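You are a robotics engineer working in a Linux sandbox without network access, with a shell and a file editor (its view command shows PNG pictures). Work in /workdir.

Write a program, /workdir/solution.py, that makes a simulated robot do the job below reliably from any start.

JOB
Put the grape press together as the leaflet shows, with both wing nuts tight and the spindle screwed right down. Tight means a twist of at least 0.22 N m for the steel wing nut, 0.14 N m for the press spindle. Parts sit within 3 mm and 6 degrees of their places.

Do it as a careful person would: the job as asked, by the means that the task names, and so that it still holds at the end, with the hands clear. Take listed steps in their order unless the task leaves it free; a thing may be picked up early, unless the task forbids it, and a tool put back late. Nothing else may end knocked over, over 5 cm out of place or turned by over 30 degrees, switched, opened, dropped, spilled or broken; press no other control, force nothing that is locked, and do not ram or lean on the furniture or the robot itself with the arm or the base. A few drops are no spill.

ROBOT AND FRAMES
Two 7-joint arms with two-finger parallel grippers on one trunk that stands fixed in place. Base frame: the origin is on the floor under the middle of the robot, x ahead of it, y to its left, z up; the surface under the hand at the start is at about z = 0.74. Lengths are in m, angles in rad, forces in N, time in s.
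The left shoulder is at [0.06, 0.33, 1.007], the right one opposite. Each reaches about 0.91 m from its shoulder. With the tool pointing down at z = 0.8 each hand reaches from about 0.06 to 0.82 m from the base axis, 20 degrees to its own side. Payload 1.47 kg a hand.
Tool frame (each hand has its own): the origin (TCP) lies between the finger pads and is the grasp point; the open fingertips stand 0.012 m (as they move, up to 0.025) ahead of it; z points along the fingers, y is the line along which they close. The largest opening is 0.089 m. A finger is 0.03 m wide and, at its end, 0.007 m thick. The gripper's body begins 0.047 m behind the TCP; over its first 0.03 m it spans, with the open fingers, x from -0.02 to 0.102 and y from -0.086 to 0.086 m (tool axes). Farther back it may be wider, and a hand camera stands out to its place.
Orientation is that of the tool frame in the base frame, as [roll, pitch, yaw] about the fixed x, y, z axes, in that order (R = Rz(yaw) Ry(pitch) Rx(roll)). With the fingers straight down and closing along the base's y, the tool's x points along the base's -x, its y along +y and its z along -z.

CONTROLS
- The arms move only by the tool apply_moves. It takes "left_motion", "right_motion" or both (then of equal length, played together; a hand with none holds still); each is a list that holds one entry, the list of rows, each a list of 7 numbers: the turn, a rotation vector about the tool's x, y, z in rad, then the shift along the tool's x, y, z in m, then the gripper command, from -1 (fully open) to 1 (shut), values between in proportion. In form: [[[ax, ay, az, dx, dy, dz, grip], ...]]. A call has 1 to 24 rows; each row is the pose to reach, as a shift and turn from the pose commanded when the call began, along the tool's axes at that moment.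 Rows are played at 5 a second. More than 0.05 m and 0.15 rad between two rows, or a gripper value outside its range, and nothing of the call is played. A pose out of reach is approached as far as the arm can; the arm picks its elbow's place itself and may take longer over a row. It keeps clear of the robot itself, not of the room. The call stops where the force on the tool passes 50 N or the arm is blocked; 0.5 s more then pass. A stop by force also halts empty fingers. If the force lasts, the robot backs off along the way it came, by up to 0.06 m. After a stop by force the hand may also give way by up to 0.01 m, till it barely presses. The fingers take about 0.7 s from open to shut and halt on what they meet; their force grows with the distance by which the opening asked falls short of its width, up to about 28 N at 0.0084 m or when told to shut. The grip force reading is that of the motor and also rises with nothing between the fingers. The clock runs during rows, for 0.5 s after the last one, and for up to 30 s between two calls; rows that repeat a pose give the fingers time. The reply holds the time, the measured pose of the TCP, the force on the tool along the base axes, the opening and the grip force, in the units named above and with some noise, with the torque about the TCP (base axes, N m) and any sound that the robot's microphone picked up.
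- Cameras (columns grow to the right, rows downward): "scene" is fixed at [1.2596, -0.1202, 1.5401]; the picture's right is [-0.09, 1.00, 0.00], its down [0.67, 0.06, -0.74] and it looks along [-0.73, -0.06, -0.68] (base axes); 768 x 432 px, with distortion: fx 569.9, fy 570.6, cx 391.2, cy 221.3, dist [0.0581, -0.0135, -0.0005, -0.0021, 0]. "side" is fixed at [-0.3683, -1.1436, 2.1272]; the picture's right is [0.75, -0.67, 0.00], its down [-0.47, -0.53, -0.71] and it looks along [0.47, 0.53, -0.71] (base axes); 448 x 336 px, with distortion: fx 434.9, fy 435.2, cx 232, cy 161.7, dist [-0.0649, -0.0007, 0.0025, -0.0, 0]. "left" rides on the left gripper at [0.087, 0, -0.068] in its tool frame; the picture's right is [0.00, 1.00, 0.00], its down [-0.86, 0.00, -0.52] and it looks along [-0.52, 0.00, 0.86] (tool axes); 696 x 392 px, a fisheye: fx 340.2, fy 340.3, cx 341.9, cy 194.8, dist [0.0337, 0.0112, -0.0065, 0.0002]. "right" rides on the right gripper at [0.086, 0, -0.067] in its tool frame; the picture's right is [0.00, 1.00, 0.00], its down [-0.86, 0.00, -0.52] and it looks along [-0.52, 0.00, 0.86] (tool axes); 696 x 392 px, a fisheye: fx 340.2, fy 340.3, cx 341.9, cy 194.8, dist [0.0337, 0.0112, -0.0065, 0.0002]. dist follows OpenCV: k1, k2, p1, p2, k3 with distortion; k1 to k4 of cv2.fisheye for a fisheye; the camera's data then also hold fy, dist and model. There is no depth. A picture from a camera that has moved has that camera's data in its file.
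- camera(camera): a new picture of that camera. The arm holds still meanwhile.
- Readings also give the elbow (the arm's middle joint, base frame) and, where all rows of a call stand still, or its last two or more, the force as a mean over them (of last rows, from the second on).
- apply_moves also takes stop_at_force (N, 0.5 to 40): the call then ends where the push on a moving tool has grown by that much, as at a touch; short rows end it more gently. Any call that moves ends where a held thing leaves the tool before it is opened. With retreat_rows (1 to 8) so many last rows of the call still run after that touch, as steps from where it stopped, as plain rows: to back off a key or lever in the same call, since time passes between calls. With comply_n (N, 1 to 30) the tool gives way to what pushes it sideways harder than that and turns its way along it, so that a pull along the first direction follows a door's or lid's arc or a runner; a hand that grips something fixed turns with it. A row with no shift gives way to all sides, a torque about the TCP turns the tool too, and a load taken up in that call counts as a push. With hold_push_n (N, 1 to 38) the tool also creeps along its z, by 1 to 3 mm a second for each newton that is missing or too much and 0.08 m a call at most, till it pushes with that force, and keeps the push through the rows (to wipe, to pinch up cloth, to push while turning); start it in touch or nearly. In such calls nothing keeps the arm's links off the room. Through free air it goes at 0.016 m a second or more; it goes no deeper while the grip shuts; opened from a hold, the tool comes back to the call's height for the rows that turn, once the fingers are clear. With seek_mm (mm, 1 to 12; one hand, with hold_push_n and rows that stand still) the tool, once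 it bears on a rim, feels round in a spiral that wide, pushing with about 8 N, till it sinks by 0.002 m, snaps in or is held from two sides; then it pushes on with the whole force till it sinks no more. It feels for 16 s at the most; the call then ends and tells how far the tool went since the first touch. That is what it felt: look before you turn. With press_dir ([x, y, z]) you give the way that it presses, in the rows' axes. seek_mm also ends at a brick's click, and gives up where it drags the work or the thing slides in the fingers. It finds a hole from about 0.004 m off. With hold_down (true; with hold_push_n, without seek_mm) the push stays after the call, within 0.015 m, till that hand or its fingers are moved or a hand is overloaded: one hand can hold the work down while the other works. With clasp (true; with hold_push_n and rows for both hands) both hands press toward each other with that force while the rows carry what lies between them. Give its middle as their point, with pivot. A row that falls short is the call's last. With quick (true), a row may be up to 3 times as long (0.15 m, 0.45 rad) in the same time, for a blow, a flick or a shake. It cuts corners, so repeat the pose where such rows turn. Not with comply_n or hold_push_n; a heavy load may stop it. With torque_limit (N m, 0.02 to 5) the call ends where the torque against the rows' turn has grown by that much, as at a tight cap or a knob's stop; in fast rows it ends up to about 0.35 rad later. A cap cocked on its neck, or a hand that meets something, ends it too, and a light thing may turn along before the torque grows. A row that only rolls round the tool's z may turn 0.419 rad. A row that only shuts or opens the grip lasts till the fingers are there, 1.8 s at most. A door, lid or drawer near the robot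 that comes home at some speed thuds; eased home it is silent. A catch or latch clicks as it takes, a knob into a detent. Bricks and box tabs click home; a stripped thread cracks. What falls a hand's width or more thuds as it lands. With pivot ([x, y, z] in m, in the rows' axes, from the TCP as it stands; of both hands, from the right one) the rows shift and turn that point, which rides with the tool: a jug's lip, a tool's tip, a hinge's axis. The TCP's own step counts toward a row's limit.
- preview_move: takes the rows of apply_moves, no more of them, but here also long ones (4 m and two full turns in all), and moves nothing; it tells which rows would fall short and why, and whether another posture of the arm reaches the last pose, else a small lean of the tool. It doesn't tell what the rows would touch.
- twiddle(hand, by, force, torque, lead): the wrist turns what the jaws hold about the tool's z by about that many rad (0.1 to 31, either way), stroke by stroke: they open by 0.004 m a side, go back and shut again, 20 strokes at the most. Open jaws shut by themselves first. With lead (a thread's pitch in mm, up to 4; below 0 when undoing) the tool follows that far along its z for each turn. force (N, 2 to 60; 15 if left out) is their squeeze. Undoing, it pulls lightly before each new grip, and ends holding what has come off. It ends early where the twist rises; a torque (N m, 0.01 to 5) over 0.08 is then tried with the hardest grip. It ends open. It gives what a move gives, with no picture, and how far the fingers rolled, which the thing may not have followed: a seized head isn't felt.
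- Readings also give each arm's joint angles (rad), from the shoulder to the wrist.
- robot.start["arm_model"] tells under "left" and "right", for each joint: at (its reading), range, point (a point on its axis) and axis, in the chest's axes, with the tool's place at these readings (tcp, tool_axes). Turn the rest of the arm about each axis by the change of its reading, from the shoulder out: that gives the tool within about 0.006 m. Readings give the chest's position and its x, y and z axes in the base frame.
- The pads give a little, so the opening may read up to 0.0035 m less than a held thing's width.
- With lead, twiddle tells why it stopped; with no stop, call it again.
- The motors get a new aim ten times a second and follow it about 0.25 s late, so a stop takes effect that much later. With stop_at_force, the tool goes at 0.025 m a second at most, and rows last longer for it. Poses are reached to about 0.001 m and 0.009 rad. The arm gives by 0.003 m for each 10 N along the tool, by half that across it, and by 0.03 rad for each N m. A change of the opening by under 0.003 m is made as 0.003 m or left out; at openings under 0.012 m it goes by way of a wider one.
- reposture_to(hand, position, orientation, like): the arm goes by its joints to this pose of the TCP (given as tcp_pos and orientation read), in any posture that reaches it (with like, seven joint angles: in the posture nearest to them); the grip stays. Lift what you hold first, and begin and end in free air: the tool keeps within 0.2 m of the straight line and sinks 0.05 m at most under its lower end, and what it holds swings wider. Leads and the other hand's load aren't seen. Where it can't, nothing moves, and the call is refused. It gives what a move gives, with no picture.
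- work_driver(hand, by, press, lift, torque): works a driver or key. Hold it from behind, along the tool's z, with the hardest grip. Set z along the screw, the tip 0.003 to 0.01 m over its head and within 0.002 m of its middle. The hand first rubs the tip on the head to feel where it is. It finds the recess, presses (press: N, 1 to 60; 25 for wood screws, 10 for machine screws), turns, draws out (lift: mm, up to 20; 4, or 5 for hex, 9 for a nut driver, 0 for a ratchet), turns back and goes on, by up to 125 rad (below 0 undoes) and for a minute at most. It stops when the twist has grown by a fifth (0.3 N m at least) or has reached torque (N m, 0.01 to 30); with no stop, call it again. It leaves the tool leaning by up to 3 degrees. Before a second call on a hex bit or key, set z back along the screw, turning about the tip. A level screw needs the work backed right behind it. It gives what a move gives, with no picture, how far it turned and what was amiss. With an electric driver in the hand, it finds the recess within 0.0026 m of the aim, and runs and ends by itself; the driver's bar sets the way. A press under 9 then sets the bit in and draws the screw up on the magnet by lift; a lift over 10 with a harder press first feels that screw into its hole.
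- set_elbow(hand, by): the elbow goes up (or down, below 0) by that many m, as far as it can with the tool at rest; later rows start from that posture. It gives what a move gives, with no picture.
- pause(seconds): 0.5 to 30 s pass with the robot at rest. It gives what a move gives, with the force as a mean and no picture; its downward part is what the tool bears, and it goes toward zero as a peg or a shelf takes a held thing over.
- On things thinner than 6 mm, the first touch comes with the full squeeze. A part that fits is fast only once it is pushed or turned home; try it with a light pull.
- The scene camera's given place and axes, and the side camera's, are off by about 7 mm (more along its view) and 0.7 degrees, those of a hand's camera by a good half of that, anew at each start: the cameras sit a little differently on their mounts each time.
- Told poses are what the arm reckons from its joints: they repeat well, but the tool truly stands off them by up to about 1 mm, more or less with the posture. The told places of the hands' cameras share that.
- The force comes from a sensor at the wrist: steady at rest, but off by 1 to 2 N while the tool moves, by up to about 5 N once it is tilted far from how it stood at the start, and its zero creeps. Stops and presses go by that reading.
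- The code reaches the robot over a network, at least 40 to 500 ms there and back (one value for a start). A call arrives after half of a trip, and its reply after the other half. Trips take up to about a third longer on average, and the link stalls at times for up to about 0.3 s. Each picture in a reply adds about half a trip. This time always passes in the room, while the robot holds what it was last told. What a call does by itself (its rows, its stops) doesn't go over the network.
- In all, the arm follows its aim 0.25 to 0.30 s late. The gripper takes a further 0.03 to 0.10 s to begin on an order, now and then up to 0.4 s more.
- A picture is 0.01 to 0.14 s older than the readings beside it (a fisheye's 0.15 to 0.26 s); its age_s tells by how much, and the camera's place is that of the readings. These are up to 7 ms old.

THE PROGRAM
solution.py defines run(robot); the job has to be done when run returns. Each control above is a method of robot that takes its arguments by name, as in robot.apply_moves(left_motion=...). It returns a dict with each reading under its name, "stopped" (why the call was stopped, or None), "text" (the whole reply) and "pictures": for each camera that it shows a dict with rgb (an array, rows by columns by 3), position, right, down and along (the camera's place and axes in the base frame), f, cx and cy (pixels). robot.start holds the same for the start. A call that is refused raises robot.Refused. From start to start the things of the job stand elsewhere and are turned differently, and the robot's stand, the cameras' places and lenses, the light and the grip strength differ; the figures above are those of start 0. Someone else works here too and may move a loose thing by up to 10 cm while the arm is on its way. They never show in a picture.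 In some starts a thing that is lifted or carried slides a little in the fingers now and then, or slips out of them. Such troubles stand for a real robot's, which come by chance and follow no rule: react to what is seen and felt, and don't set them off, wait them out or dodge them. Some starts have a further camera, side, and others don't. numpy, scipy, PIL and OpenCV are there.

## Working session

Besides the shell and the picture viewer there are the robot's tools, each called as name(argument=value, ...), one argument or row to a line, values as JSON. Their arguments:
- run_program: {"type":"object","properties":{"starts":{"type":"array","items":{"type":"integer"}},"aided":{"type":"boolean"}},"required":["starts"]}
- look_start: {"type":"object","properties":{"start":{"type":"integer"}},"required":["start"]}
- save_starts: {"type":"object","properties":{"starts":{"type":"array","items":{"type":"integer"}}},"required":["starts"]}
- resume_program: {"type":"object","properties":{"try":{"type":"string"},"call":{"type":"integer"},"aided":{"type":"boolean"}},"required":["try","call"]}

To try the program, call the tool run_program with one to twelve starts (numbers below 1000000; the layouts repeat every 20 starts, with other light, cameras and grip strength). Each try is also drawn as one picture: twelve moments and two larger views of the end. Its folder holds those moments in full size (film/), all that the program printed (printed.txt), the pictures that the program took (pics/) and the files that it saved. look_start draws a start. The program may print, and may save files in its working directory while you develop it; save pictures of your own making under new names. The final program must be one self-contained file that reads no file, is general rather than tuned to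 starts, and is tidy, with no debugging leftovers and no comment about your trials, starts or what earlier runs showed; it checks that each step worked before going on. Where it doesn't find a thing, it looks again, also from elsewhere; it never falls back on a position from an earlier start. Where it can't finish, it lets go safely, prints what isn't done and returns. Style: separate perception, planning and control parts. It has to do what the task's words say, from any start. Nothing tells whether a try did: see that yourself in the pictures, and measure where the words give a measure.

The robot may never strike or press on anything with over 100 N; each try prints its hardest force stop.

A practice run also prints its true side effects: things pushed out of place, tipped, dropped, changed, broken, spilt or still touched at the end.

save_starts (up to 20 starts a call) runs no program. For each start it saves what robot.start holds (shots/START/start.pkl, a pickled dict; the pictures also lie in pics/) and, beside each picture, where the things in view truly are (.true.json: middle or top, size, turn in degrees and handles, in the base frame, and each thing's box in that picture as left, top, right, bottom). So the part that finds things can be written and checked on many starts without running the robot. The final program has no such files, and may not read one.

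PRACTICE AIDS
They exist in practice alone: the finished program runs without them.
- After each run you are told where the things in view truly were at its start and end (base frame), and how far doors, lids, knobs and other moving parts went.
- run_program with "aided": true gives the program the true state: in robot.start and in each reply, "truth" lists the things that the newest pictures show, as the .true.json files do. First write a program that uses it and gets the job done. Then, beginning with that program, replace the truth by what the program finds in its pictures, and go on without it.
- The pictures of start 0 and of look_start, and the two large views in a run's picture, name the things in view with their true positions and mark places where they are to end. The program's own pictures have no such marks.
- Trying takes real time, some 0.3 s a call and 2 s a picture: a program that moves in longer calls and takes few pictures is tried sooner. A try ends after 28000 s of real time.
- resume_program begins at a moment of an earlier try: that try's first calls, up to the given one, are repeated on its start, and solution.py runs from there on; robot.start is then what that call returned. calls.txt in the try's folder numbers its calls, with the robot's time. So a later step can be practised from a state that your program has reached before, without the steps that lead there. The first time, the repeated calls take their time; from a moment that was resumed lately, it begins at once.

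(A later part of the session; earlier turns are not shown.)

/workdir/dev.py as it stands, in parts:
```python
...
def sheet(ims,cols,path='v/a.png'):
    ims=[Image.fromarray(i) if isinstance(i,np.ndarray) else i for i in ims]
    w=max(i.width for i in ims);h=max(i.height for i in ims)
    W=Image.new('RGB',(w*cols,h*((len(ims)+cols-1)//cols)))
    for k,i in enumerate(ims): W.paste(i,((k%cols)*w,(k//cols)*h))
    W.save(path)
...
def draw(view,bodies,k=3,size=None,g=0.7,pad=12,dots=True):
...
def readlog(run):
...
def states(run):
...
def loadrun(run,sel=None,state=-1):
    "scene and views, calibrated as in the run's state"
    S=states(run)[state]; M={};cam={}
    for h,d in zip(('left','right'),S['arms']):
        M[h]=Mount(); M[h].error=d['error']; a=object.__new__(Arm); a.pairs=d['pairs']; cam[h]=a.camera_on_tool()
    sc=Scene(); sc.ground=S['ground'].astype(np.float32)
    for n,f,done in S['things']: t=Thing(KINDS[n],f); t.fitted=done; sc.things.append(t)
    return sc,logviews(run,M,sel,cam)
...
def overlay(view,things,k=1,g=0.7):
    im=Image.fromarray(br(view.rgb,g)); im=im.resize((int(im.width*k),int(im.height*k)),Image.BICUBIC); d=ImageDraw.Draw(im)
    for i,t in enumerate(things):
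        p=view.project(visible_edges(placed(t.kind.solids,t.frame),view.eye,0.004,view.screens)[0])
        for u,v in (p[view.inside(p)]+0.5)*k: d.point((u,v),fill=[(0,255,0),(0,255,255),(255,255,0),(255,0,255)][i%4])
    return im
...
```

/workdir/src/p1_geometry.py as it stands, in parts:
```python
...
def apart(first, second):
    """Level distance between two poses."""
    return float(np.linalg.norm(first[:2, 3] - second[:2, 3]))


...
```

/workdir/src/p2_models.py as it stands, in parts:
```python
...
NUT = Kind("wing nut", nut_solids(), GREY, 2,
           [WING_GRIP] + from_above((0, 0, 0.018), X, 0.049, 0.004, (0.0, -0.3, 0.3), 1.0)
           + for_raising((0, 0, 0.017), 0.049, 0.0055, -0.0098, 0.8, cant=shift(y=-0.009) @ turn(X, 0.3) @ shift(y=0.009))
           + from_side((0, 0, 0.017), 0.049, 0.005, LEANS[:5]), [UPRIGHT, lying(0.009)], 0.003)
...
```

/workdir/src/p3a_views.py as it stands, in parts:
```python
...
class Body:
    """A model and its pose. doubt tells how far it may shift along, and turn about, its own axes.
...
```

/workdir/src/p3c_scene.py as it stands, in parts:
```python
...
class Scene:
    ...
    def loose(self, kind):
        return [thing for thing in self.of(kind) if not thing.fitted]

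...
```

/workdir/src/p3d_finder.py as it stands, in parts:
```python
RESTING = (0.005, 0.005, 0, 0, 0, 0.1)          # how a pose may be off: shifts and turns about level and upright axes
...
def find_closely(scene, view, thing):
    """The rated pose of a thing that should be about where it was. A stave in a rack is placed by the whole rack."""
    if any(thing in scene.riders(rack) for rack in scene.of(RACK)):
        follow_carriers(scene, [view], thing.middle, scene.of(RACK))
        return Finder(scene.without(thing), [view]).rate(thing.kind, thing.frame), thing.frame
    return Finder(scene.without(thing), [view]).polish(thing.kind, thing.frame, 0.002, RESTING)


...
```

```bash
cd /workdir && awk '/located wing/{p=1} p' runs/024_start0/notes.txt | grep -v "torque grew\|force on the tool changed" | cut -c1-170 | head -120
```

```text
  located wing nut 0.53 [ 0.628 -0.445  0.749] up [0. 1. 0.] was [ 0.628 -0.445  0.749] t 719.3
  take wing nut right grip 4 cost 7.2 rating 0.76 moved [-0.318  0.438 -0.   ] t 732.4 j3 1.5 call 281
    pinch gap 0.0001 width 0.0481 [ 0.03 -0.09 -0.27]
    in hand 0.88 [ 0.449 -0.019  1.651] [ 0.     0.021 -0.005]
    set down gap 0.0011 [ 0.  -0.2  0.1]
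  take wing nut right grip 0 cost 0.0 rating 0.60 moved [-1.185  0.154 -0.   ] t 761.9 j3 2.1 call 292
    pinch gap -0.0006 width 0.0041 [-0.13 -0.26 -0.3 ]
    in hand 0.89 [-0.432 -0.004 -0.69 ] [ 0.    -0.004  0.   ]
    base 0.80 [0.22  0.314 0.307]
    lowered gap 0.0004 [ 0.1 -0.7 -0.2]
    seated? 0.61 [ 0.108 -0.211  7.65 ] [-0.     0.001  0.002]
    seated? 0.60 [-0.002 -0.327  7.584] [0.001 0.001 0.006]
    stroke 0 h 0.0076 w 0.0041 [ 0.2 -3.8 -0.4] [-0.07 -0.03  0.02] j7 1.18 True
    stroke 1 h 0.0073 w 0.0041 [ 0.  -3.8  0.1] [-0.01 -0.01  0.05] j7 1.05 True
    stroke 2 h 0.0067 w 0.0041 [-0.1 -4.1  1.7] [0.05 0.01 0.03] j7 1.03 True
    stroke 3 h 0.0061 w 0.0041 [ 0.  -2.9 -0.2] [ 0.01 -0.01  0.04] j7 1.05 True
    stroke 4 h 0.0055 w 0.0041 [-0.1  0.4  0.1] [0.11 0.03 0.  ] j7 1.05 True
    stroke 5 h 0.0048 w 0.0041 [-0.5 -0.2  2.9] [ 0.   -0.01  0.03] j7 1.03 True
    stroke 6 h 0.0042 w 0.0041 [-0.3 -0.5  0. ] [0.   0.01 0.02] j7 1.04 True
    stroke 7 h 0.0036 w 0.0041 [ 0.3 -0.1  0.1] [-0.07  0.01  0.03] j7 1.04 True
    stroke 8 h 0.0030 w 0.0041 [-0.1 -0.4 -0.1] [-0.04  0.    0.03] j7 1.04 True
    stroke 9 h 0.0023 w 0.0041 [-0.2 -0.2 -0.2] [0.01 0.   0.02] j7 1.04 True
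    stroke 10 h 0.0017 w 0.0041 [-0.1 -0.2 -0.2] [ 0.   -0.05  0.01] j7 1.04 True
    stroke 11 h 0.0011 w 0.0041 [-0.1  0.2  2.9] [0.   0.04 0.05] j7 1.04 True
    stroke 12 h 0.0005 w 0.0041 [0.4 0.7 0.2] [-0.01 -0.01 -0.07] j7 -0.02 False
      twist 0.08 j7 0.09 w 0.0041
      twist 0.14 j7 0.20 w 0.0041
      twist 0.24 j7 0.31 w 0.0041
      twist 0.36 j7 0.37 w 0.0043
    seated? 0.60 [ 0.139 -0.047  0.393] [0.001 0.002 2.663]
  located wing nut 0.59 [ 0.701 -0.383  0.749] up [-0.  1.  0.] was [ 0.701 -0.383  0.749] t 974.5
  take wing nut right grip 6 cost 10.0 rating 0.51 moved [-0.025  0.356 -0.   ] t 986.3 j3 1.8 call 405
    pinch gap -0.0000 width 0.0481 [ 0.27 -0.76 -0.19]
    in hand 0.93 [-0.564  0.141  0.731] [0.    0.007 0.008]
    set down gap 0.0010 [ 0.2 -0.8  0. ]
  take wing nut left grip 4 cost 5.2 rating 0.64 moved [ 0.846  4.446 -0.   ] t 1021.8 j3 0.5 call 418
    pinch gap 0.0003 width 0.0473 [0.13 2.61 0.04]
    in hand 0.80 [-0.137  0.07   0.921] [0.    0.002 0.028]
    set down gap 0.0011 [ 0.1 -2.6  2.1]
  take wing nut right grip 0 cost 0.0 rating 0.37 moved [-0.712 -0.802 -0.   ] t 1055.3 j3 2.0 call 431
    pinch gap 0.0064 width 0.0132 [ 0.1 -0.9 -0.7]
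TROUBLE the fingers did not get hold of the wing nut call 432
  located wing nut 0.51 [0.569 0.131 0.739] up [-0.001 -0.006  1.   ] was [0.569 0.129 0.74 ] t 1089.3
  take wing nut right grip 0 cost 0.0 rating 0.64 moved [-0.421 -1.146 -0.   ] t 1110.5 j3 2.0 call 448
    pinch gap -0.0002 width 0.0041 [-0.15 -0.57 -0.23]
    in hand 0.84 [-3.576  0.005  4.801] [ 0.001 -0.128 -0.013]
    base 0.82 [-0.547 -0.48   0.289]
    lowered gap 0.0043 [-0.2 -0.6 -0.1]
  [455] apply_moves stopped in row 2 (right hand): it sank and bears again, or is held fro {'the right tool went since the first touch': [-0.0028, 0.0012, -0.0072]}
    sought gap 0.0003 [-0.1 -0.8 -0.8]
    seated? 0.61 [0.05  0.404 6.96 ] [ 0.001 -0.003  3.12 ]
    seated? 0.56 [-0.054  0.384  7.062] [ 0.001 -0.     3.113]
    stroke 0 h 0.0071 w 0.0041 [ 2.7  1.  -0.2] [ 0.04 -0.11  0.02] j7 1.14 True
    stroke 1 h 0.0067 w 0.0041 [ 0.9 -0.1  0.2] [ 0.   -0.06  0.04] j7 0.97 True
    stroke 2 h 0.0061 w 0.0041 [0.1 2.5 0.2] [0.25 0.02 0.  ] j7 0.96 True
    stroke 3 h 0.0055 w 0.0041 [ 0.  -0.2 -0.1] [-0.01 -0.01  0.03] j7 0.96 True
    stroke 4 h 0.0049 w 0.0041 [-0.4 -0.1 -0.2] [ 0.1  -0.01 -0.01] j7 0.97 True
    stroke 5 h 0.0043 w 0.0041 [ 0.1 -0.7  0.1] [0.03 0.03 0.02] j7 0.96 True
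    stroke 6 h 0.0036 w 0.0041 [0.5 0.1 0. ] [0.01 0.02 0.02] j7 0.96 True
    stroke 7 h 0.0030 w 0.0041 [-0.4 -0.2  0.1] [ 0.16 -0.02  0.01] j7 0.97 True
    stroke 8 h 0.0024 w 0.0041 [-0.3 -0.6  0. ] [0.26 0.   0.01] j7 0.97 True
    stroke 9 h 0.0018 w 0.0041 [ 0.1 -0.5  0.2] [-0.05  0.02 -0.01] j7 0.98 True
    stroke 10 h 0.0011 w 0.0041 [-0.2  0.3  3.1] [-0.07  0.03  0.04] j7 0.97 True
    stroke 11 h 0.0005 w 0.0041 [-0.3  0.3  0.1] [-0.04  0.01  0.02] j7 0.98 True
    stroke 12 h 0.0000 w 0.0041 [ 0.3 -0.1  0. ] [-0.04  0.   -0.06] j7 -0.42 False
      twist 0.09 j7 -0.31 w 0.0041
      twist 0.16 j7 -0.20 w 0.0041
      twist 0.23 j7 -0.12 w 0.0041
      twist 0.30 j7 -0.06 w 0.0043
      twist 0.33 j7 -0.03 w 0.0043
    seated? 0.60 [ 0.178 -0.072  0.591] [-0.001 -0.003  2.606]
  [556] apply_moves  {'right hand out of reach, approached as far as the arm can': 'row 17 (row 17: joint 1 at its end (1 is at the shoulder); short by 0.005 m and 0.017 
TROUBLE the right arm did not get through call 556
  [557] apply_moves  {'right hand out of reach, approached as far as the arm can': 'row 1 (row 1: joint 1 at its end (1 is at the shoulder); short by 0.021 m and 0.0 rad)
  [558] apply_moves  {'right hand out of reach, approached as far as the arm can': 'row 3 (row 3: joint 1 at its end (1 is at the shoulder); short by 0.007 m and 0.017 ra
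TROUBLE the right arm did not get through call 558
  [559] apply_moves  {'right hand out of reach, approached as far as the arm can': 'row 1 (row 1: joint 1 at its end (1 is at the shoulder); short by 0.021 m and 0.0 rad)
  [560] apply_moves  {'right hand out of reach, approached as far as the arm can': 'row 3 (row 3: joint 1 at its end (1 is at the shoulder); short by 0.006 m and 0.017 ra
TROUBLE the right arm did not get through call 560
  [561] apply_moves  {'right hand out of reach, approached as far as the arm can': 'row 1 (row 1: joint 1 at its end (1 is at the shoulder); short by 0.021 m and 0.0 rad)
  [562] apply_moves  {'right hand out of reach, approached as far as the arm can': 'row 3 (row 3: joint 1 at its end (1 is at the shoulder); short by 0.009 m and 0.017 ra
TROUBLE the right arm did not get through call 562
  [563] apply_moves  {'right hand out of reach, approached as far as the arm can': 'row 1 (row 1: joint 1 at its end (1 is at the shoulder); short by 0.021 m and 0.0 rad)
  [564] apply_moves  {'right hand out of reach, approached as far as the arm can': 'row 3 (row 3: joint 1 at its end (1 is at the shoulder); short by 0.011 m and 0.017 ra
TROUBLE the right arm did not get through call 564
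  [565] apply_moves  {'right hand out of reach, approached as far as the arm can': 'row 1 (row 1: joint 1 at its end (1 is at the shoulder); short by 0.022 m and 0.0 rad)
  [566] apply_moves  {'right hand out of reach, approached as far as the arm can': 'row 3 (row 3: joint 1 at its end (1 is at the shoulder); short by 0.01 m and 0.017 rad
TROUBLE the right arm did not get through call 566
  [567] apply_moves  {'right hand out of reach, approached as far as the arm can': 'row 1 (row 1: joint 1 at its end (1 is at the shoulder); short by 0.021 m and 0.0 rad)
  [568] apply_moves  {'right hand out of reach, approached as far as the arm can': 'row 3 (row 3: joint 1 at its end (1 is at the shoulder); short by 0.011 m and 0.017 ra
TROUBLE the right arm did not get through call 568
  [569] apply_moves  {'right hand out of reach, approached as far as the arm can': 'row 1 (row 1: joint 1 at its end (1 is at the shoulder); short by 0.021 m and 0.0 rad)
  [570] apply_moves  {'right hand out of reach, approached as far as the arm can': 'row 3 (row 3: joint 1 at its end (1 is at the shoulder); short by 0.012 m and 0.017 ra
TROUBLE the right arm did not get through call 570
  [571] apply_moves  {'right hand out of reach, approached as far as the arm can': 'row 1 (row 1: joint 1 at its end (1 is at the shoulder); short by 0.022 m and 0.0 rad)
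  [572] apply_moves  {'right hand out of reach, approached as far as the arm can': 'row 3 (row 3: joint 1 at its end (1 is at the shoulder); short by 0.012 m and 0.017 ra
TROUBLE the right arm did not get through call 572
  [573] apply_moves  {'right hand out of reach, approached as far as the arm can': 'row 1 (row 1: joint 1 at its end (1 is at the shoulder); short by 0.022 m and 0.0 rad)
  [574] apply_moves  {'right hand out of reach, approached as far as the arm can': 'row 3 (row 3: joint 1 at its end (1 is at the shoulder); short by 0.012 m and 0.017 ra
TROUBLE the right arm did not get through call 574
  [575] apply_moves  {'right hand out of reach, approached as far as the arm can': 'row 1 (row 1: joint 1 at its end (1 is at the shoulder); short by 0.021 m and 0.0 rad)
  [576] apply_moves  {'right hand out of reach, approached as far as the arm can': 'row 3 (row 3: joint 1 at its end (1 is at the shoulder); short by 0.009 m and 0.017 ra
TROUBLE the right arm did not get through call 576
  [577] apply_moves  {'right hand out of reach, approached as far as the arm can': 'row 1 (row 1: joint 1 at its end (1 is at the shoulder); short by 0.021 m and 0.0 rad)
  [578] apply_moves  {'right hand out of reach, approached as far as the arm can': 'row 3 (row 3: joint 1 at its end (1 is at the shoulder); short by 0.011 m and 0.017 ra
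TROUBLE the right arm did not get through call 578
  [579] apply_moves  {'right hand out of reach, approached as far as the arm can': 'row 1 (row 1: joint 1 at its end (1 is at the shoulder); short by 0.021 m and 0.0 rad)
  [580] apply_moves  {'right hand out of reach, approached as far as the arm can': 'row 3 (row 3: joint 1 at its end (1 is at the shoulder); short by 0.011 m and 0.017 ra
TROUBLE the right arm did not get through call 580
  [581] apply_moves  {'right hand out of reach, approached as far as the arm can': 'row 1 (row 1: joint 1 at its end (1 is at the shoulder); short by 0.021 m and 0.0 rad)
  [582] apply_moves  {'right hand out of reach, approached as far as the arm can': 'row 3 (row 3: joint 1 at its end (1 is at the shoulder); short by 0.01 m and 0.017 rad
TROUBLE the right arm did not get through call 582
  [583] apply_moves  {'right hand out of reach, approached as far as the arm can': 'row 1 (row 1: joint 1 at its end (1 is at the shoulder); short by 0.021 m and 0.0 rad)
```

```bash
cd /workdir && cat > jt.py <<'E'
from dev import *
L=readlog(sys.argv[1]); side=sys.argv[2]; last=None
for n,k,r in L:
    if side+'_joint angles' in r and int(sys.argv[3])<=r['call']<=int(sys.argv[4]):
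        j=np.array(r[side+'_joint angles'])
        if last is None or abs(j[2]-last[2])>float(sys.argv[5]): print(r['call'],n[:6],j.round(2),np.array(r[side+'_tcp_pos']).round(2),np.array(r[side+'_elbow']).round(2)); last=j
E
python3 jt.py runs/024_start0 right 0 560 0.3; for n in 1 2 3; do echo == $n; awk '/located wing/{p=1} p' runs/024_start$n/notes.txt | grep -v "torque grew\|force on the tool changed\|stroke.*True\|  twist" | cut -c1-150 | awk '!s[substr($0,9,60)]++' | head -48; done
```

```text
0 start [ 1.4  -0.79 -0.8   2.   -0.55  1.72 -2.47] [ 0.41 -0.3   1.11] [ 0.06 -0.52  1.24]
2 repost [-0.55 -0.25 -0.02  1.98 -0.01  1.41 -0.56] [ 0.4  -0.55  1.08] [ 0.04 -0.32  1.3 ]
26 apply_ [ 0.06  0.19  0.33  1.6  -0.06  1.36  1.96] [ 0.56 -0.15  1.04] [ 0.16 -0.31  1.29]
34 apply_ [-0.97  0.21  0.74  1.62 -0.14  1.36 -1.79] [ 0.56 -0.49  1.04] [ 0.15 -0.39  1.29]
70 apply_ [-1.26 -0.64  1.98  1.79  0.64  1.16 -1.13] [0.39 0.11 0.9 ] [ 0.05 -0.13  1.23]
75 apply_ [-1.96 -0.93  1.64  1.44  0.93  1.59  0.93] [ 0.62 -0.17  0.99] [ 0.2  -0.13  1.18]
85 apply_ [-1.24 -0.59  2.    2.    0.66  0.98 -1.23] [0.39 0.06 0.85] [ 0.05 -0.14  1.24]
99 apply_ [-1.92 -0.91  1.69  1.49  0.91  1.52  0.56] [ 0.62 -0.16  0.97] [ 0.19 -0.13  1.18]
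118 apply_ [-1.48 -0.76  2.04  1.58  0.52  1.32 -1.16] [0.45 0.07 0.9 ] [ 0.09 -0.11  1.2 ]
140 apply_ [-2.14 -1.18  1.47  1.97  1.02  1.37  0.84] [ 0.53 -0.49  0.9 ] [ 0.25 -0.13  1.12]
185 apply_ [-2.18 -0.53  1.81  2.01  0.59  1.08 -1.99] [ 0.54 -0.44  0.9 ] [ 0.19 -0.23  1.25]
190 apply_ [-1.46 -0.6   1.51  1.96  0.64  1.28 -1.48] [ 0.52 -0.19  0.97] [ 0.09 -0.16  1.25]
205 apply_ [-1.68 -0.48  1.84  2.14  0.58  0.96 -2.02] [ 0.52 -0.22  0.87] [ 0.13 -0.19  1.26]
214 apply_ [-1.74 -0.5   0.91  1.97  0.39  1.5  -0.92] [ 0.4  -0.55  1.08] [ 0.12 -0.23  1.28]
225 apply_ [-2.01 -1.05  2.1   1.36  0.91  1.24 -0.83] [ 0.63 -0.03  0.82] [ 0.21 -0.11  1.13]
242 apply_ [-1.76 -0.84  1.73  1.56  0.84  1.45 -0.3 ] [ 0.58 -0.09  0.96] [ 0.15 -0.12  1.2 ]
251 apply_ [-2.78 -1.27  2.06  1.15  1.19  1.1  -0.55] [ 0.76 -0.47  0.78] [ 0.35 -0.27  1.07]
254 apply_ [-1.67 -0.73  1.43  2.05  0.9   1.16 -0.82] [ 0.57 -0.31  0.96] [ 0.13 -0.15  1.23]
263 apply_ [-1.23 -0.6   1.76  2.57  1.    0.72 -1.86] [ 0.39 -0.18  0.77] [ 0.05 -0.15  1.24]
286 apply_ [-1.77 -1.29  2.09  1.    0.55  1.22 -1.69] [0.56 0.14 0.8 ] [ 0.16 -0.06  1.06]
296 apply_ [-1.74 -0.87  1.67  1.55  0.87  1.5  -0.05] [ 0.58 -0.09  0.97] [ 0.15 -0.11  1.19]
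316 apply_ [-1.84 -0.65  2.    1.62  0.61  1.29 -1.88] [ 0.58 -0.09  0.94] [ 0.16 -0.16  1.23]
319 apply_ [-1.73 -1.01  1.6   1.58  1.01  1.53  0.65] [ 0.58 -0.09  0.94] [ 0.15 -0.09  1.16]
322 apply_ [-1.8  -0.7   1.92  1.61  0.67  1.32 -1.54] [ 0.58 -0.09  0.94] [ 0.16 -0.15  1.22]
326 apply_ [-1.74 -1.    1.62  1.58  0.99  1.53  0.66] [ 0.58 -0.09  0.94] [ 0.15 -0.09  1.16]
330 apply_ [-1.83 -0.65  1.98  1.62  0.62  1.29 -1.9 ] [ 0.58 -0.09  0.94] [ 0.16 -0.15  1.23]
333 apply_ [-1.74 -1.    1.62  1.58  1.    1.53  0.67] [ 0.58 -0.09  0.94] [ 0.15 -0.09  1.16]
336 apply_ [-1.81 -0.7   1.93  1.61  0.67  1.32 -1.53] [ 0.58 -0.09  0.94] [ 0.16 -0.15  1.22]
340 apply_ [-1.74 -1.01  1.61  1.58  1.01  1.54  0.66] [ 0.58 -0.09  0.94] [ 0.15 -0.09  1.16]
343 apply_ [-1.81 -0.7   1.92  1.61  0.68  1.32 -1.54] [ 0.58 -0.09  0.94] [ 0.16 -0.14  1.22]
347 apply_ [-1.74 -1.02  1.6   1.58  1.01  1.54  0.66] [ 0.58 -0.09  0.94] [ 0.15 -0.09  1.16]
350 apply_ [-1.8  -0.71  1.91  1.62  0.69  1.32 -1.54] [ 0.58 -0.09  0.94] [ 0.15 -0.14  1.22]
355 apply_ [-1.74 -1.06  1.57  1.58  1.06  1.58  1.04] [ 0.58 -0.09  0.94] [ 0.15 -0.09  1.15]
357 apply_ [-1.8  -0.72  1.91  1.62  0.69  1.32 -1.53] [ 0.58 -0.09  0.94] [ 0.16 -0.14  1.22]
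362 apply_ [-1.74 -1.06  1.57  1.58  1.06  1.57  1.04] [ 0.58 -0.09  0.94] [ 0.15 -0.09  1.15]
364 apply_ [-1.8  -0.72  1.91  1.62  0.7   1.32 -1.54] [ 0.58 -0.09  0.94] [ 0.16 -0.14  1.22]
368 apply_ [-1.74 -1.03  1.59  1.58  1.03  1.55  0.78] [ 0.58 -0.09  0.94] [ 0.15 -0.09  1.16]
371 apply_ [-1.8  -0.72  1.9   1.62  0.7   1.32 -1.53] [ 0.58 -0.09  0.94] [ 0.15 -0.14  1.22]
375 apply_ [-1.73 -1.03  1.6   1.59  1.03  1.54  0.78] [ 0.58 -0.09  0.94] [ 0.15 -0.09  1.16]
378 apply_ [-1.79 -0.73  1.9   1.62  0.71  1.33 -1.54] [ 0.58 -0.09  0.94] [ 0.15 -0.14  1.21]
382 apply_ [-1.73 -1.04  1.59  1.59  1.04  1.55  0.78] [ 0.58 -0.09  0.94] [ 0.15 -0.09  1.15]
386 apply_ [-1.81 -0.69  1.95  1.62  0.66  1.3  -1.9 ] [ 0.58 -0.09  0.94] [ 0.16 -0.15  1.22]
392 apply_ [-1.73 -0.98  1.64  1.6   0.98  1.5   0.31] [ 0.58 -0.09  0.94] [ 0.15 -0.1   1.17]
401 apply_ [-2.62 -0.9   2.12  1.23  0.74  1.4  -2.47] [ 0.7  -0.37  0.92] [ 0.3  -0.25  1.17]
403 apply_ [-2.48 -1.17  1.82  1.3   1.11  1.45  0.29] [ 0.7  -0.37  0.86] [ 0.31 -0.2   1.11]
413 apply_ [-1.32 -0.88  1.45  2.58  1.07  1.06 -0.67] [ 0.41 -0.29  0.82] [ 0.06 -0.1   1.2 ]
415 apply_ [-1.76 -0.49  0.93  1.96  0.39  1.5  -0.93] [ 0.4  -0.55  1.08] [ 0.12 -0.23  1.28]
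429 apply_ [-1.85 -1.17  1.95  1.11  1.04  1.44 -0.47] [0.56 0.11 0.85] [ 0.18 -0.08  1.1 ]
435 apply_ [-1.68 -0.55  0.91  2.01  0.42  1.5  -0.91] [ 0.41 -0.51  1.07] [ 0.11 -0.21  1.27]
446 apply_ [-1.87 -1.14  2.01  1.1   0.99  1.42 -0.61] [0.57 0.11 0.85] [ 0.19 -0.08  1.11]
452 apply_ [-1.89 -0.83  1.52  1.79  0.83  1.46 -0.49] [ 0.57 -0.3   0.98] [ 0.18 -0.14  1.21]
== 1
  located wing nut 0.49 [ 0.666 -0.267  0.74 ] up [-0.011  0.003  1.   ] was [ 0.667 -0.267  0.74 ] t 760.4
  take wing nut right grip 2 cost 8.0 rating 0.54 moved [-0.36  -0.947 -0.   ] t 773.9 j3 1.0 call 280
    pinch gap -0.0005 width 0.0480 [ 0.   -0.96  0.15]
    in hand 0.86 [-0.798 -0.059 -0.41 ] [ 0.    -0.003  0.006]
    set down gap 0.0006 [-0.1 -0.7  0.3]
  take wing nut left grip 0 cost 1.0 rating 0.64 moved [-0.536  1.43  -0.   ] t 806.5 j3 0.5 call 292
    pinch gap -0.0005 width 0.0040 [0.02 0.62 0.28]
    in hand 0.86 [-0.194 -0.011 -0.696] [ 0.     0.003 -0.011]
    base 0.83 [ 0.095 -1.055 -0.672]
    lowered gap 0.0026 [-0.2  0.5  2.8]
    seated? 0.60 [-0.162 -0.183  7.94 ] [-0.001  0.001 -0.013]
    seated? 0.62 [-0.096 -0.1    7.237] [-0.001  0.002 -0.014]
  [316] apply_moves  {'left hand out of reach, approached as far as the arm can': 'row 7 (row 7: joint 7 at its end (1 is at the shoulder); short by 0
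    stroke 2 h 0.0068 w 0.0040 [ 1.8 -2.9 -0.1] [0.04 0.05 0.04] j7 -3.06 False
TROUBLE the wrist does not turn on call 317
TROUBLE the left arm did not get through call 320
TROUBLE the left arm did not get through call 322
TROUBLE the left arm did not get through call 324
TROUBLE the left arm did not get through call 326
TROUBLE the left arm did not get through call 328
TROUBLE the left arm did not get through call 330
TROUBLE the left arm did not get through call 332
TROUBLE the left arm did not get through call 333
TROUBLE the left arm did not get through call 334
TROUBLE the left arm did not get through call 335
== 2
  located wing nut 0.52 [ 0.634 -0.436  0.75 ] up [ 0.021 -0.999  0.024] was [ 0.634 -0.436  0.749] t 653.5
  located wing nut 0.55 [ 0.702 -0.369  0.749] up [-0.  1.  0.] was [ 0.703 -0.37   0.749] t 681.3
  take wing nut right grip 6 cost 10.1 rating 0.42 moved [-0.182  0.341 -0.   ] t 693.0 j3 1.8 call 272
    pinch gap -0.0005 width 0.0480 [-0.42  0.35 -0.09]
    in hand 0.92 [-0.277  0.082  0.329] [0.    0.001 0.004]
    set down gap 0.0009 [-0.2  0.5  0.1]
  take wing nut left grip 4 cost 5.6 rating 0.57 moved [ 1.87   0.348 -0.   ] t 727.2 j3 0.7 call 285
    pinch gap -0.0001 width 0.0472 [-0.77  0.28  0.4 ]
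  [288] apply_moves stopped in row 1 (left hand): the held thing left the tool; the comman 
TROUBLE the wing nut slipped out of the fingers call 288
  located wing nut 0.44 [ 0.476 -0.308  0.754] up [ 0.017  0.889 -0.457] was [ 0.484 -0.31   0.776] t 763.4
  take wing nut right grip 8 cost 10.4 rating 0.37 moved [ 0.176 -0.161 -0.   ] t 779.3 j3 1.7 call 302
    pinch gap -0.0006 width 0.0480 [-0.55  0.48  0.25]
    in hand 0.96 [-0.573 -0.108  0.71 ] [-0.     0.016 -0.009]
    set down gap 0.0010 [-0.4  0.4  1.9]
  take wing nut right grip 4 cost 5.5 rating 0.68 moved [-4.043  0.049  0.   ] t 804.8 j3 2.3 call 313
    pinch gap -0.0005 width 0.0472 [-0.25  0.67  0.35]
    in hand 0.84 [0.154 0.06  1.217] [-0.     0.015  0.024]
    set down gap 0.0013 [-0.8 -0.3  2.9]
  take wing nut right grip 0 cost 0.0 rating 0.39 moved [-0.829  0.441  0.   ] t 827.4 j3 1.9 call 323
    pinch gap -0.0003 width 0.0040 [-0.56  0.28  0.28]
    in hand 0.75 [-0.337 -0.002 -0.611] [ 0.    -0.003 -0.   ]
    base 0.77 [0.127 0.065 0.326]
    lowered gap 0.0081 [-1.7  0.1  0.7]
  [330] apply_moves stopped in row 2 (right hand): it sank and bears again, or is held fro {'the right tool went since the first touch': [-0.0007, -0.
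    sought gap 0.0003 [-0.6  0.5  0. ]
    seated? 0.63 [0.156 0.268 8.297] [0.    0.001 0.001]
    seated? 0.59 [0.075 0.279 8.342] [-0.     0.    -0.004]
    stroke 12 h 0.0012 w 0.0040 [ 0.6  0.  -0.2] [-0.03  0.04 -0.07] j7 -0.11 False
    seated? 0.66 [ 0.276 -0.091  1.562] [ 0.002 -0.     2.621]
TROUBLE no grip reaches the wing nut call 431
TROUBLE no grip reaches the wing nut call 432
== 3
  located wing nut 0.58 [ 0.592 -0.559  0.749] up [-0.  1.  0.] was [ 0.592 -0.56   0.749] t 635.9
  take wing nut right grip 4 cost 6.0 rating 0.76 moved [-0.175  0.423 -0.   ] t 646.9 j3 -0.2 call 271
    pinch gap 0.0000 width 0.0480 [ 0.09 -1.19  1.52]
    in hand 0.97 [-0.621 -0.022  1.01 ] [ 0.     0.01  -0.008]
    set down gap 0.0015 [ 0.5 -1.5  3.1]
  take wing nut right grip 0 cost 0.0 rating 0.60 moved [-1.627  0.884  0.   ] t 673.0 j3 0.6 call 282
    pinch gap -0.0006 width 0.0040 [-0.2  -0.32  1.06]
    in hand 0.83 [-0.127 -0.002 -0.427] [0.    0.    0.003]
    base 0.81 [0.181 0.214 0.227]
    lowered gap 0.0069 [-0.3 -0.3  0.5]
  [289] apply_moves stopped in row 2 (right hand): it sank and bears again, or is held fro {'the right tool went since the first touch': [-0.0006, 0.0
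    sought gap -0.0002 [-0.2 -0.2  0.9]
    seated? 0.66 [-0.12   0.188  7.777] [0.    0.001 0.004]
    seated? 0.64 [ 0.059 -0.166  7.829] [-0.     0.001 -0.001]
    stroke 12 h 0.0008 w 0.0040 [-0.5  0.3  0.1] [ 0.03 -0.01 -0.1 ] j7 0.64 False
    seated? 0.69 [-0.078 -0.223  0.385] [0.002 0.002 2.589]
  located wing nut 0.53 [ 0.615 -0.464  0.749] up [-0.  1.  0.] was [ 0.615 -0.465  0.749] t 862.3
  take wing nut right grip 7 cost 10.1 rating 0.63 moved [-0.167  0.969 -0.   ] t 872.6 j3 -0.0 call 399
    pinch gap -0.0007 width 0.0480 [ 0.48 -0.7   0.86]
    in hand 0.96 [-0.537  0.023 -0.48 ] [-0.    -0.004 -0.001]
    set down gap 0.0016 [-0.5 -1.8  4. ]
  take wing nut right grip 4 cost 5.7 rating 0.70 moved [-3.088 -1.449 -0.   ] t 901.4 j3 -0.2 call 411
    pinch gap 0.0002 width 0.0473 [ 1.56 -1.43  1.71]
    in hand 0.84 [-0.391 -0.054  0.671] [-0.     0.01  -0.024]
    set down gap 0.0019 [ 0.3 -0.6  3. ]
  take wing nut right grip 0 cost 0.0 rating 0.42 moved [ 0.237 -1.188 -0.   ] t 923.5 j3 -0.4 call 421
    pinch gap -0.0004 width 0.0040 [ 0.52 -0.71  0.95]
    in hand 0.84 [-1.095 -0.002 -0.133] [ 0.    -0.042 -0.001]
    base 0.80 [-0.285 -0.252  0.122]
    lowered gap 0.0074 [-0.1 -0.8  0.9]
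    sought gap 0.0002 [ 0.7 -0.4  0.5]
    seated? 0.65 [0.284 0.352 7.735] [ 0.001  0.001 -0.002]
    seated? 0.63 [0.141 0.505 7.63 ] [ 0.    -0.    -0.005]
    stroke 12 h 0.0005 w 0.0040 [-0.2  0.5  0.4] [-0.02 -0.09 -0.1 ] j7 0.16 False
    seated? 0.65 [ 0.018 -0.086  1.016] [0.001 0.001 2.627]
  located spindle 0.56 [ 0.544 -0.621  0.75 ] up [ 0.183  0.983 -0.017] was [ 0.544 -0.62   0.757] t 1118.5
  take spindle right grip False cost 7.0 rating 0.60 moved [-1.152  0.766 -0.   ] t 1133.8 j3 0.1 call 536
    pinch gap 0.0002 width 0.0196 [ 1.08 -0.49  0.89]
    in hand 0.76 [-2.139 -1.355 20.047] [ 0.002 -0.217 -0.02 ]
    set down gap 0.0009 [ 1.9 -0.4  1.5]
  take spindle right grip 0 cost 1.9 rating 0.62 moved [-2.323 -3.04   0.   ] t 1159.2 j3 -0.3 call 547
    pinch gap 0.0011 width 0.0199 [ 2.57 -0.87  2.12]
    in hand 0.70 [ 7.501  0.692 -4.188] [0.001 0.15  0.024]
    base 0.91 [-0.18  -0.353 -0.063]
    lowered gap 0.0381 [ 1.2 -1.3  1.5]
```

```bash
cd /workdir && cat > t32.py <<'E'
from dev import *
def at(run,call):
    "scene as of the last state before the call, and the view of that call"
    st=states(run); k=max(i for i,s in enumerate(st) if s['call']<call); sc,V=loadrun(run,range(call,call+3),k); return sc,V[0]
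def camcalls(run,a,b): return [r['call'] for n,k,r in readlog(run) if n=='camera' and a<=r['call']<=b]
if __name__=='__main__':
  ims=[]
  for n,c in ((1,235),(1,247),(1,260),(0,238),(2,323),(3,282)):
    run=f'runs/024_start{n}'; sc,v=at(run,camcalls(run,c+1,c+9)[0]); ims.append(overlay(v,[sc.base],1))
  sheet(ims,2)
  ims=[]
  for n,c in ((0,431),(0,448),(2,323),(3,421),(3,282),(2,302)):
    run=f'runs/024_start{n}'; sc,v=at(run,c); t=min(sc.loose(NUT),key=lambda t:apart(t.frame,v.tool)); r,f=find_closely(sc,v,t)
    ims+=[draw(v,[Body(NUT.solids,f,RESTING)],size=300,dots=d,pad=25) for d in (0,1)]
  sheet(ims,4,'v/b.png')
E
python3 t32.py
```

```text
(no output)
```

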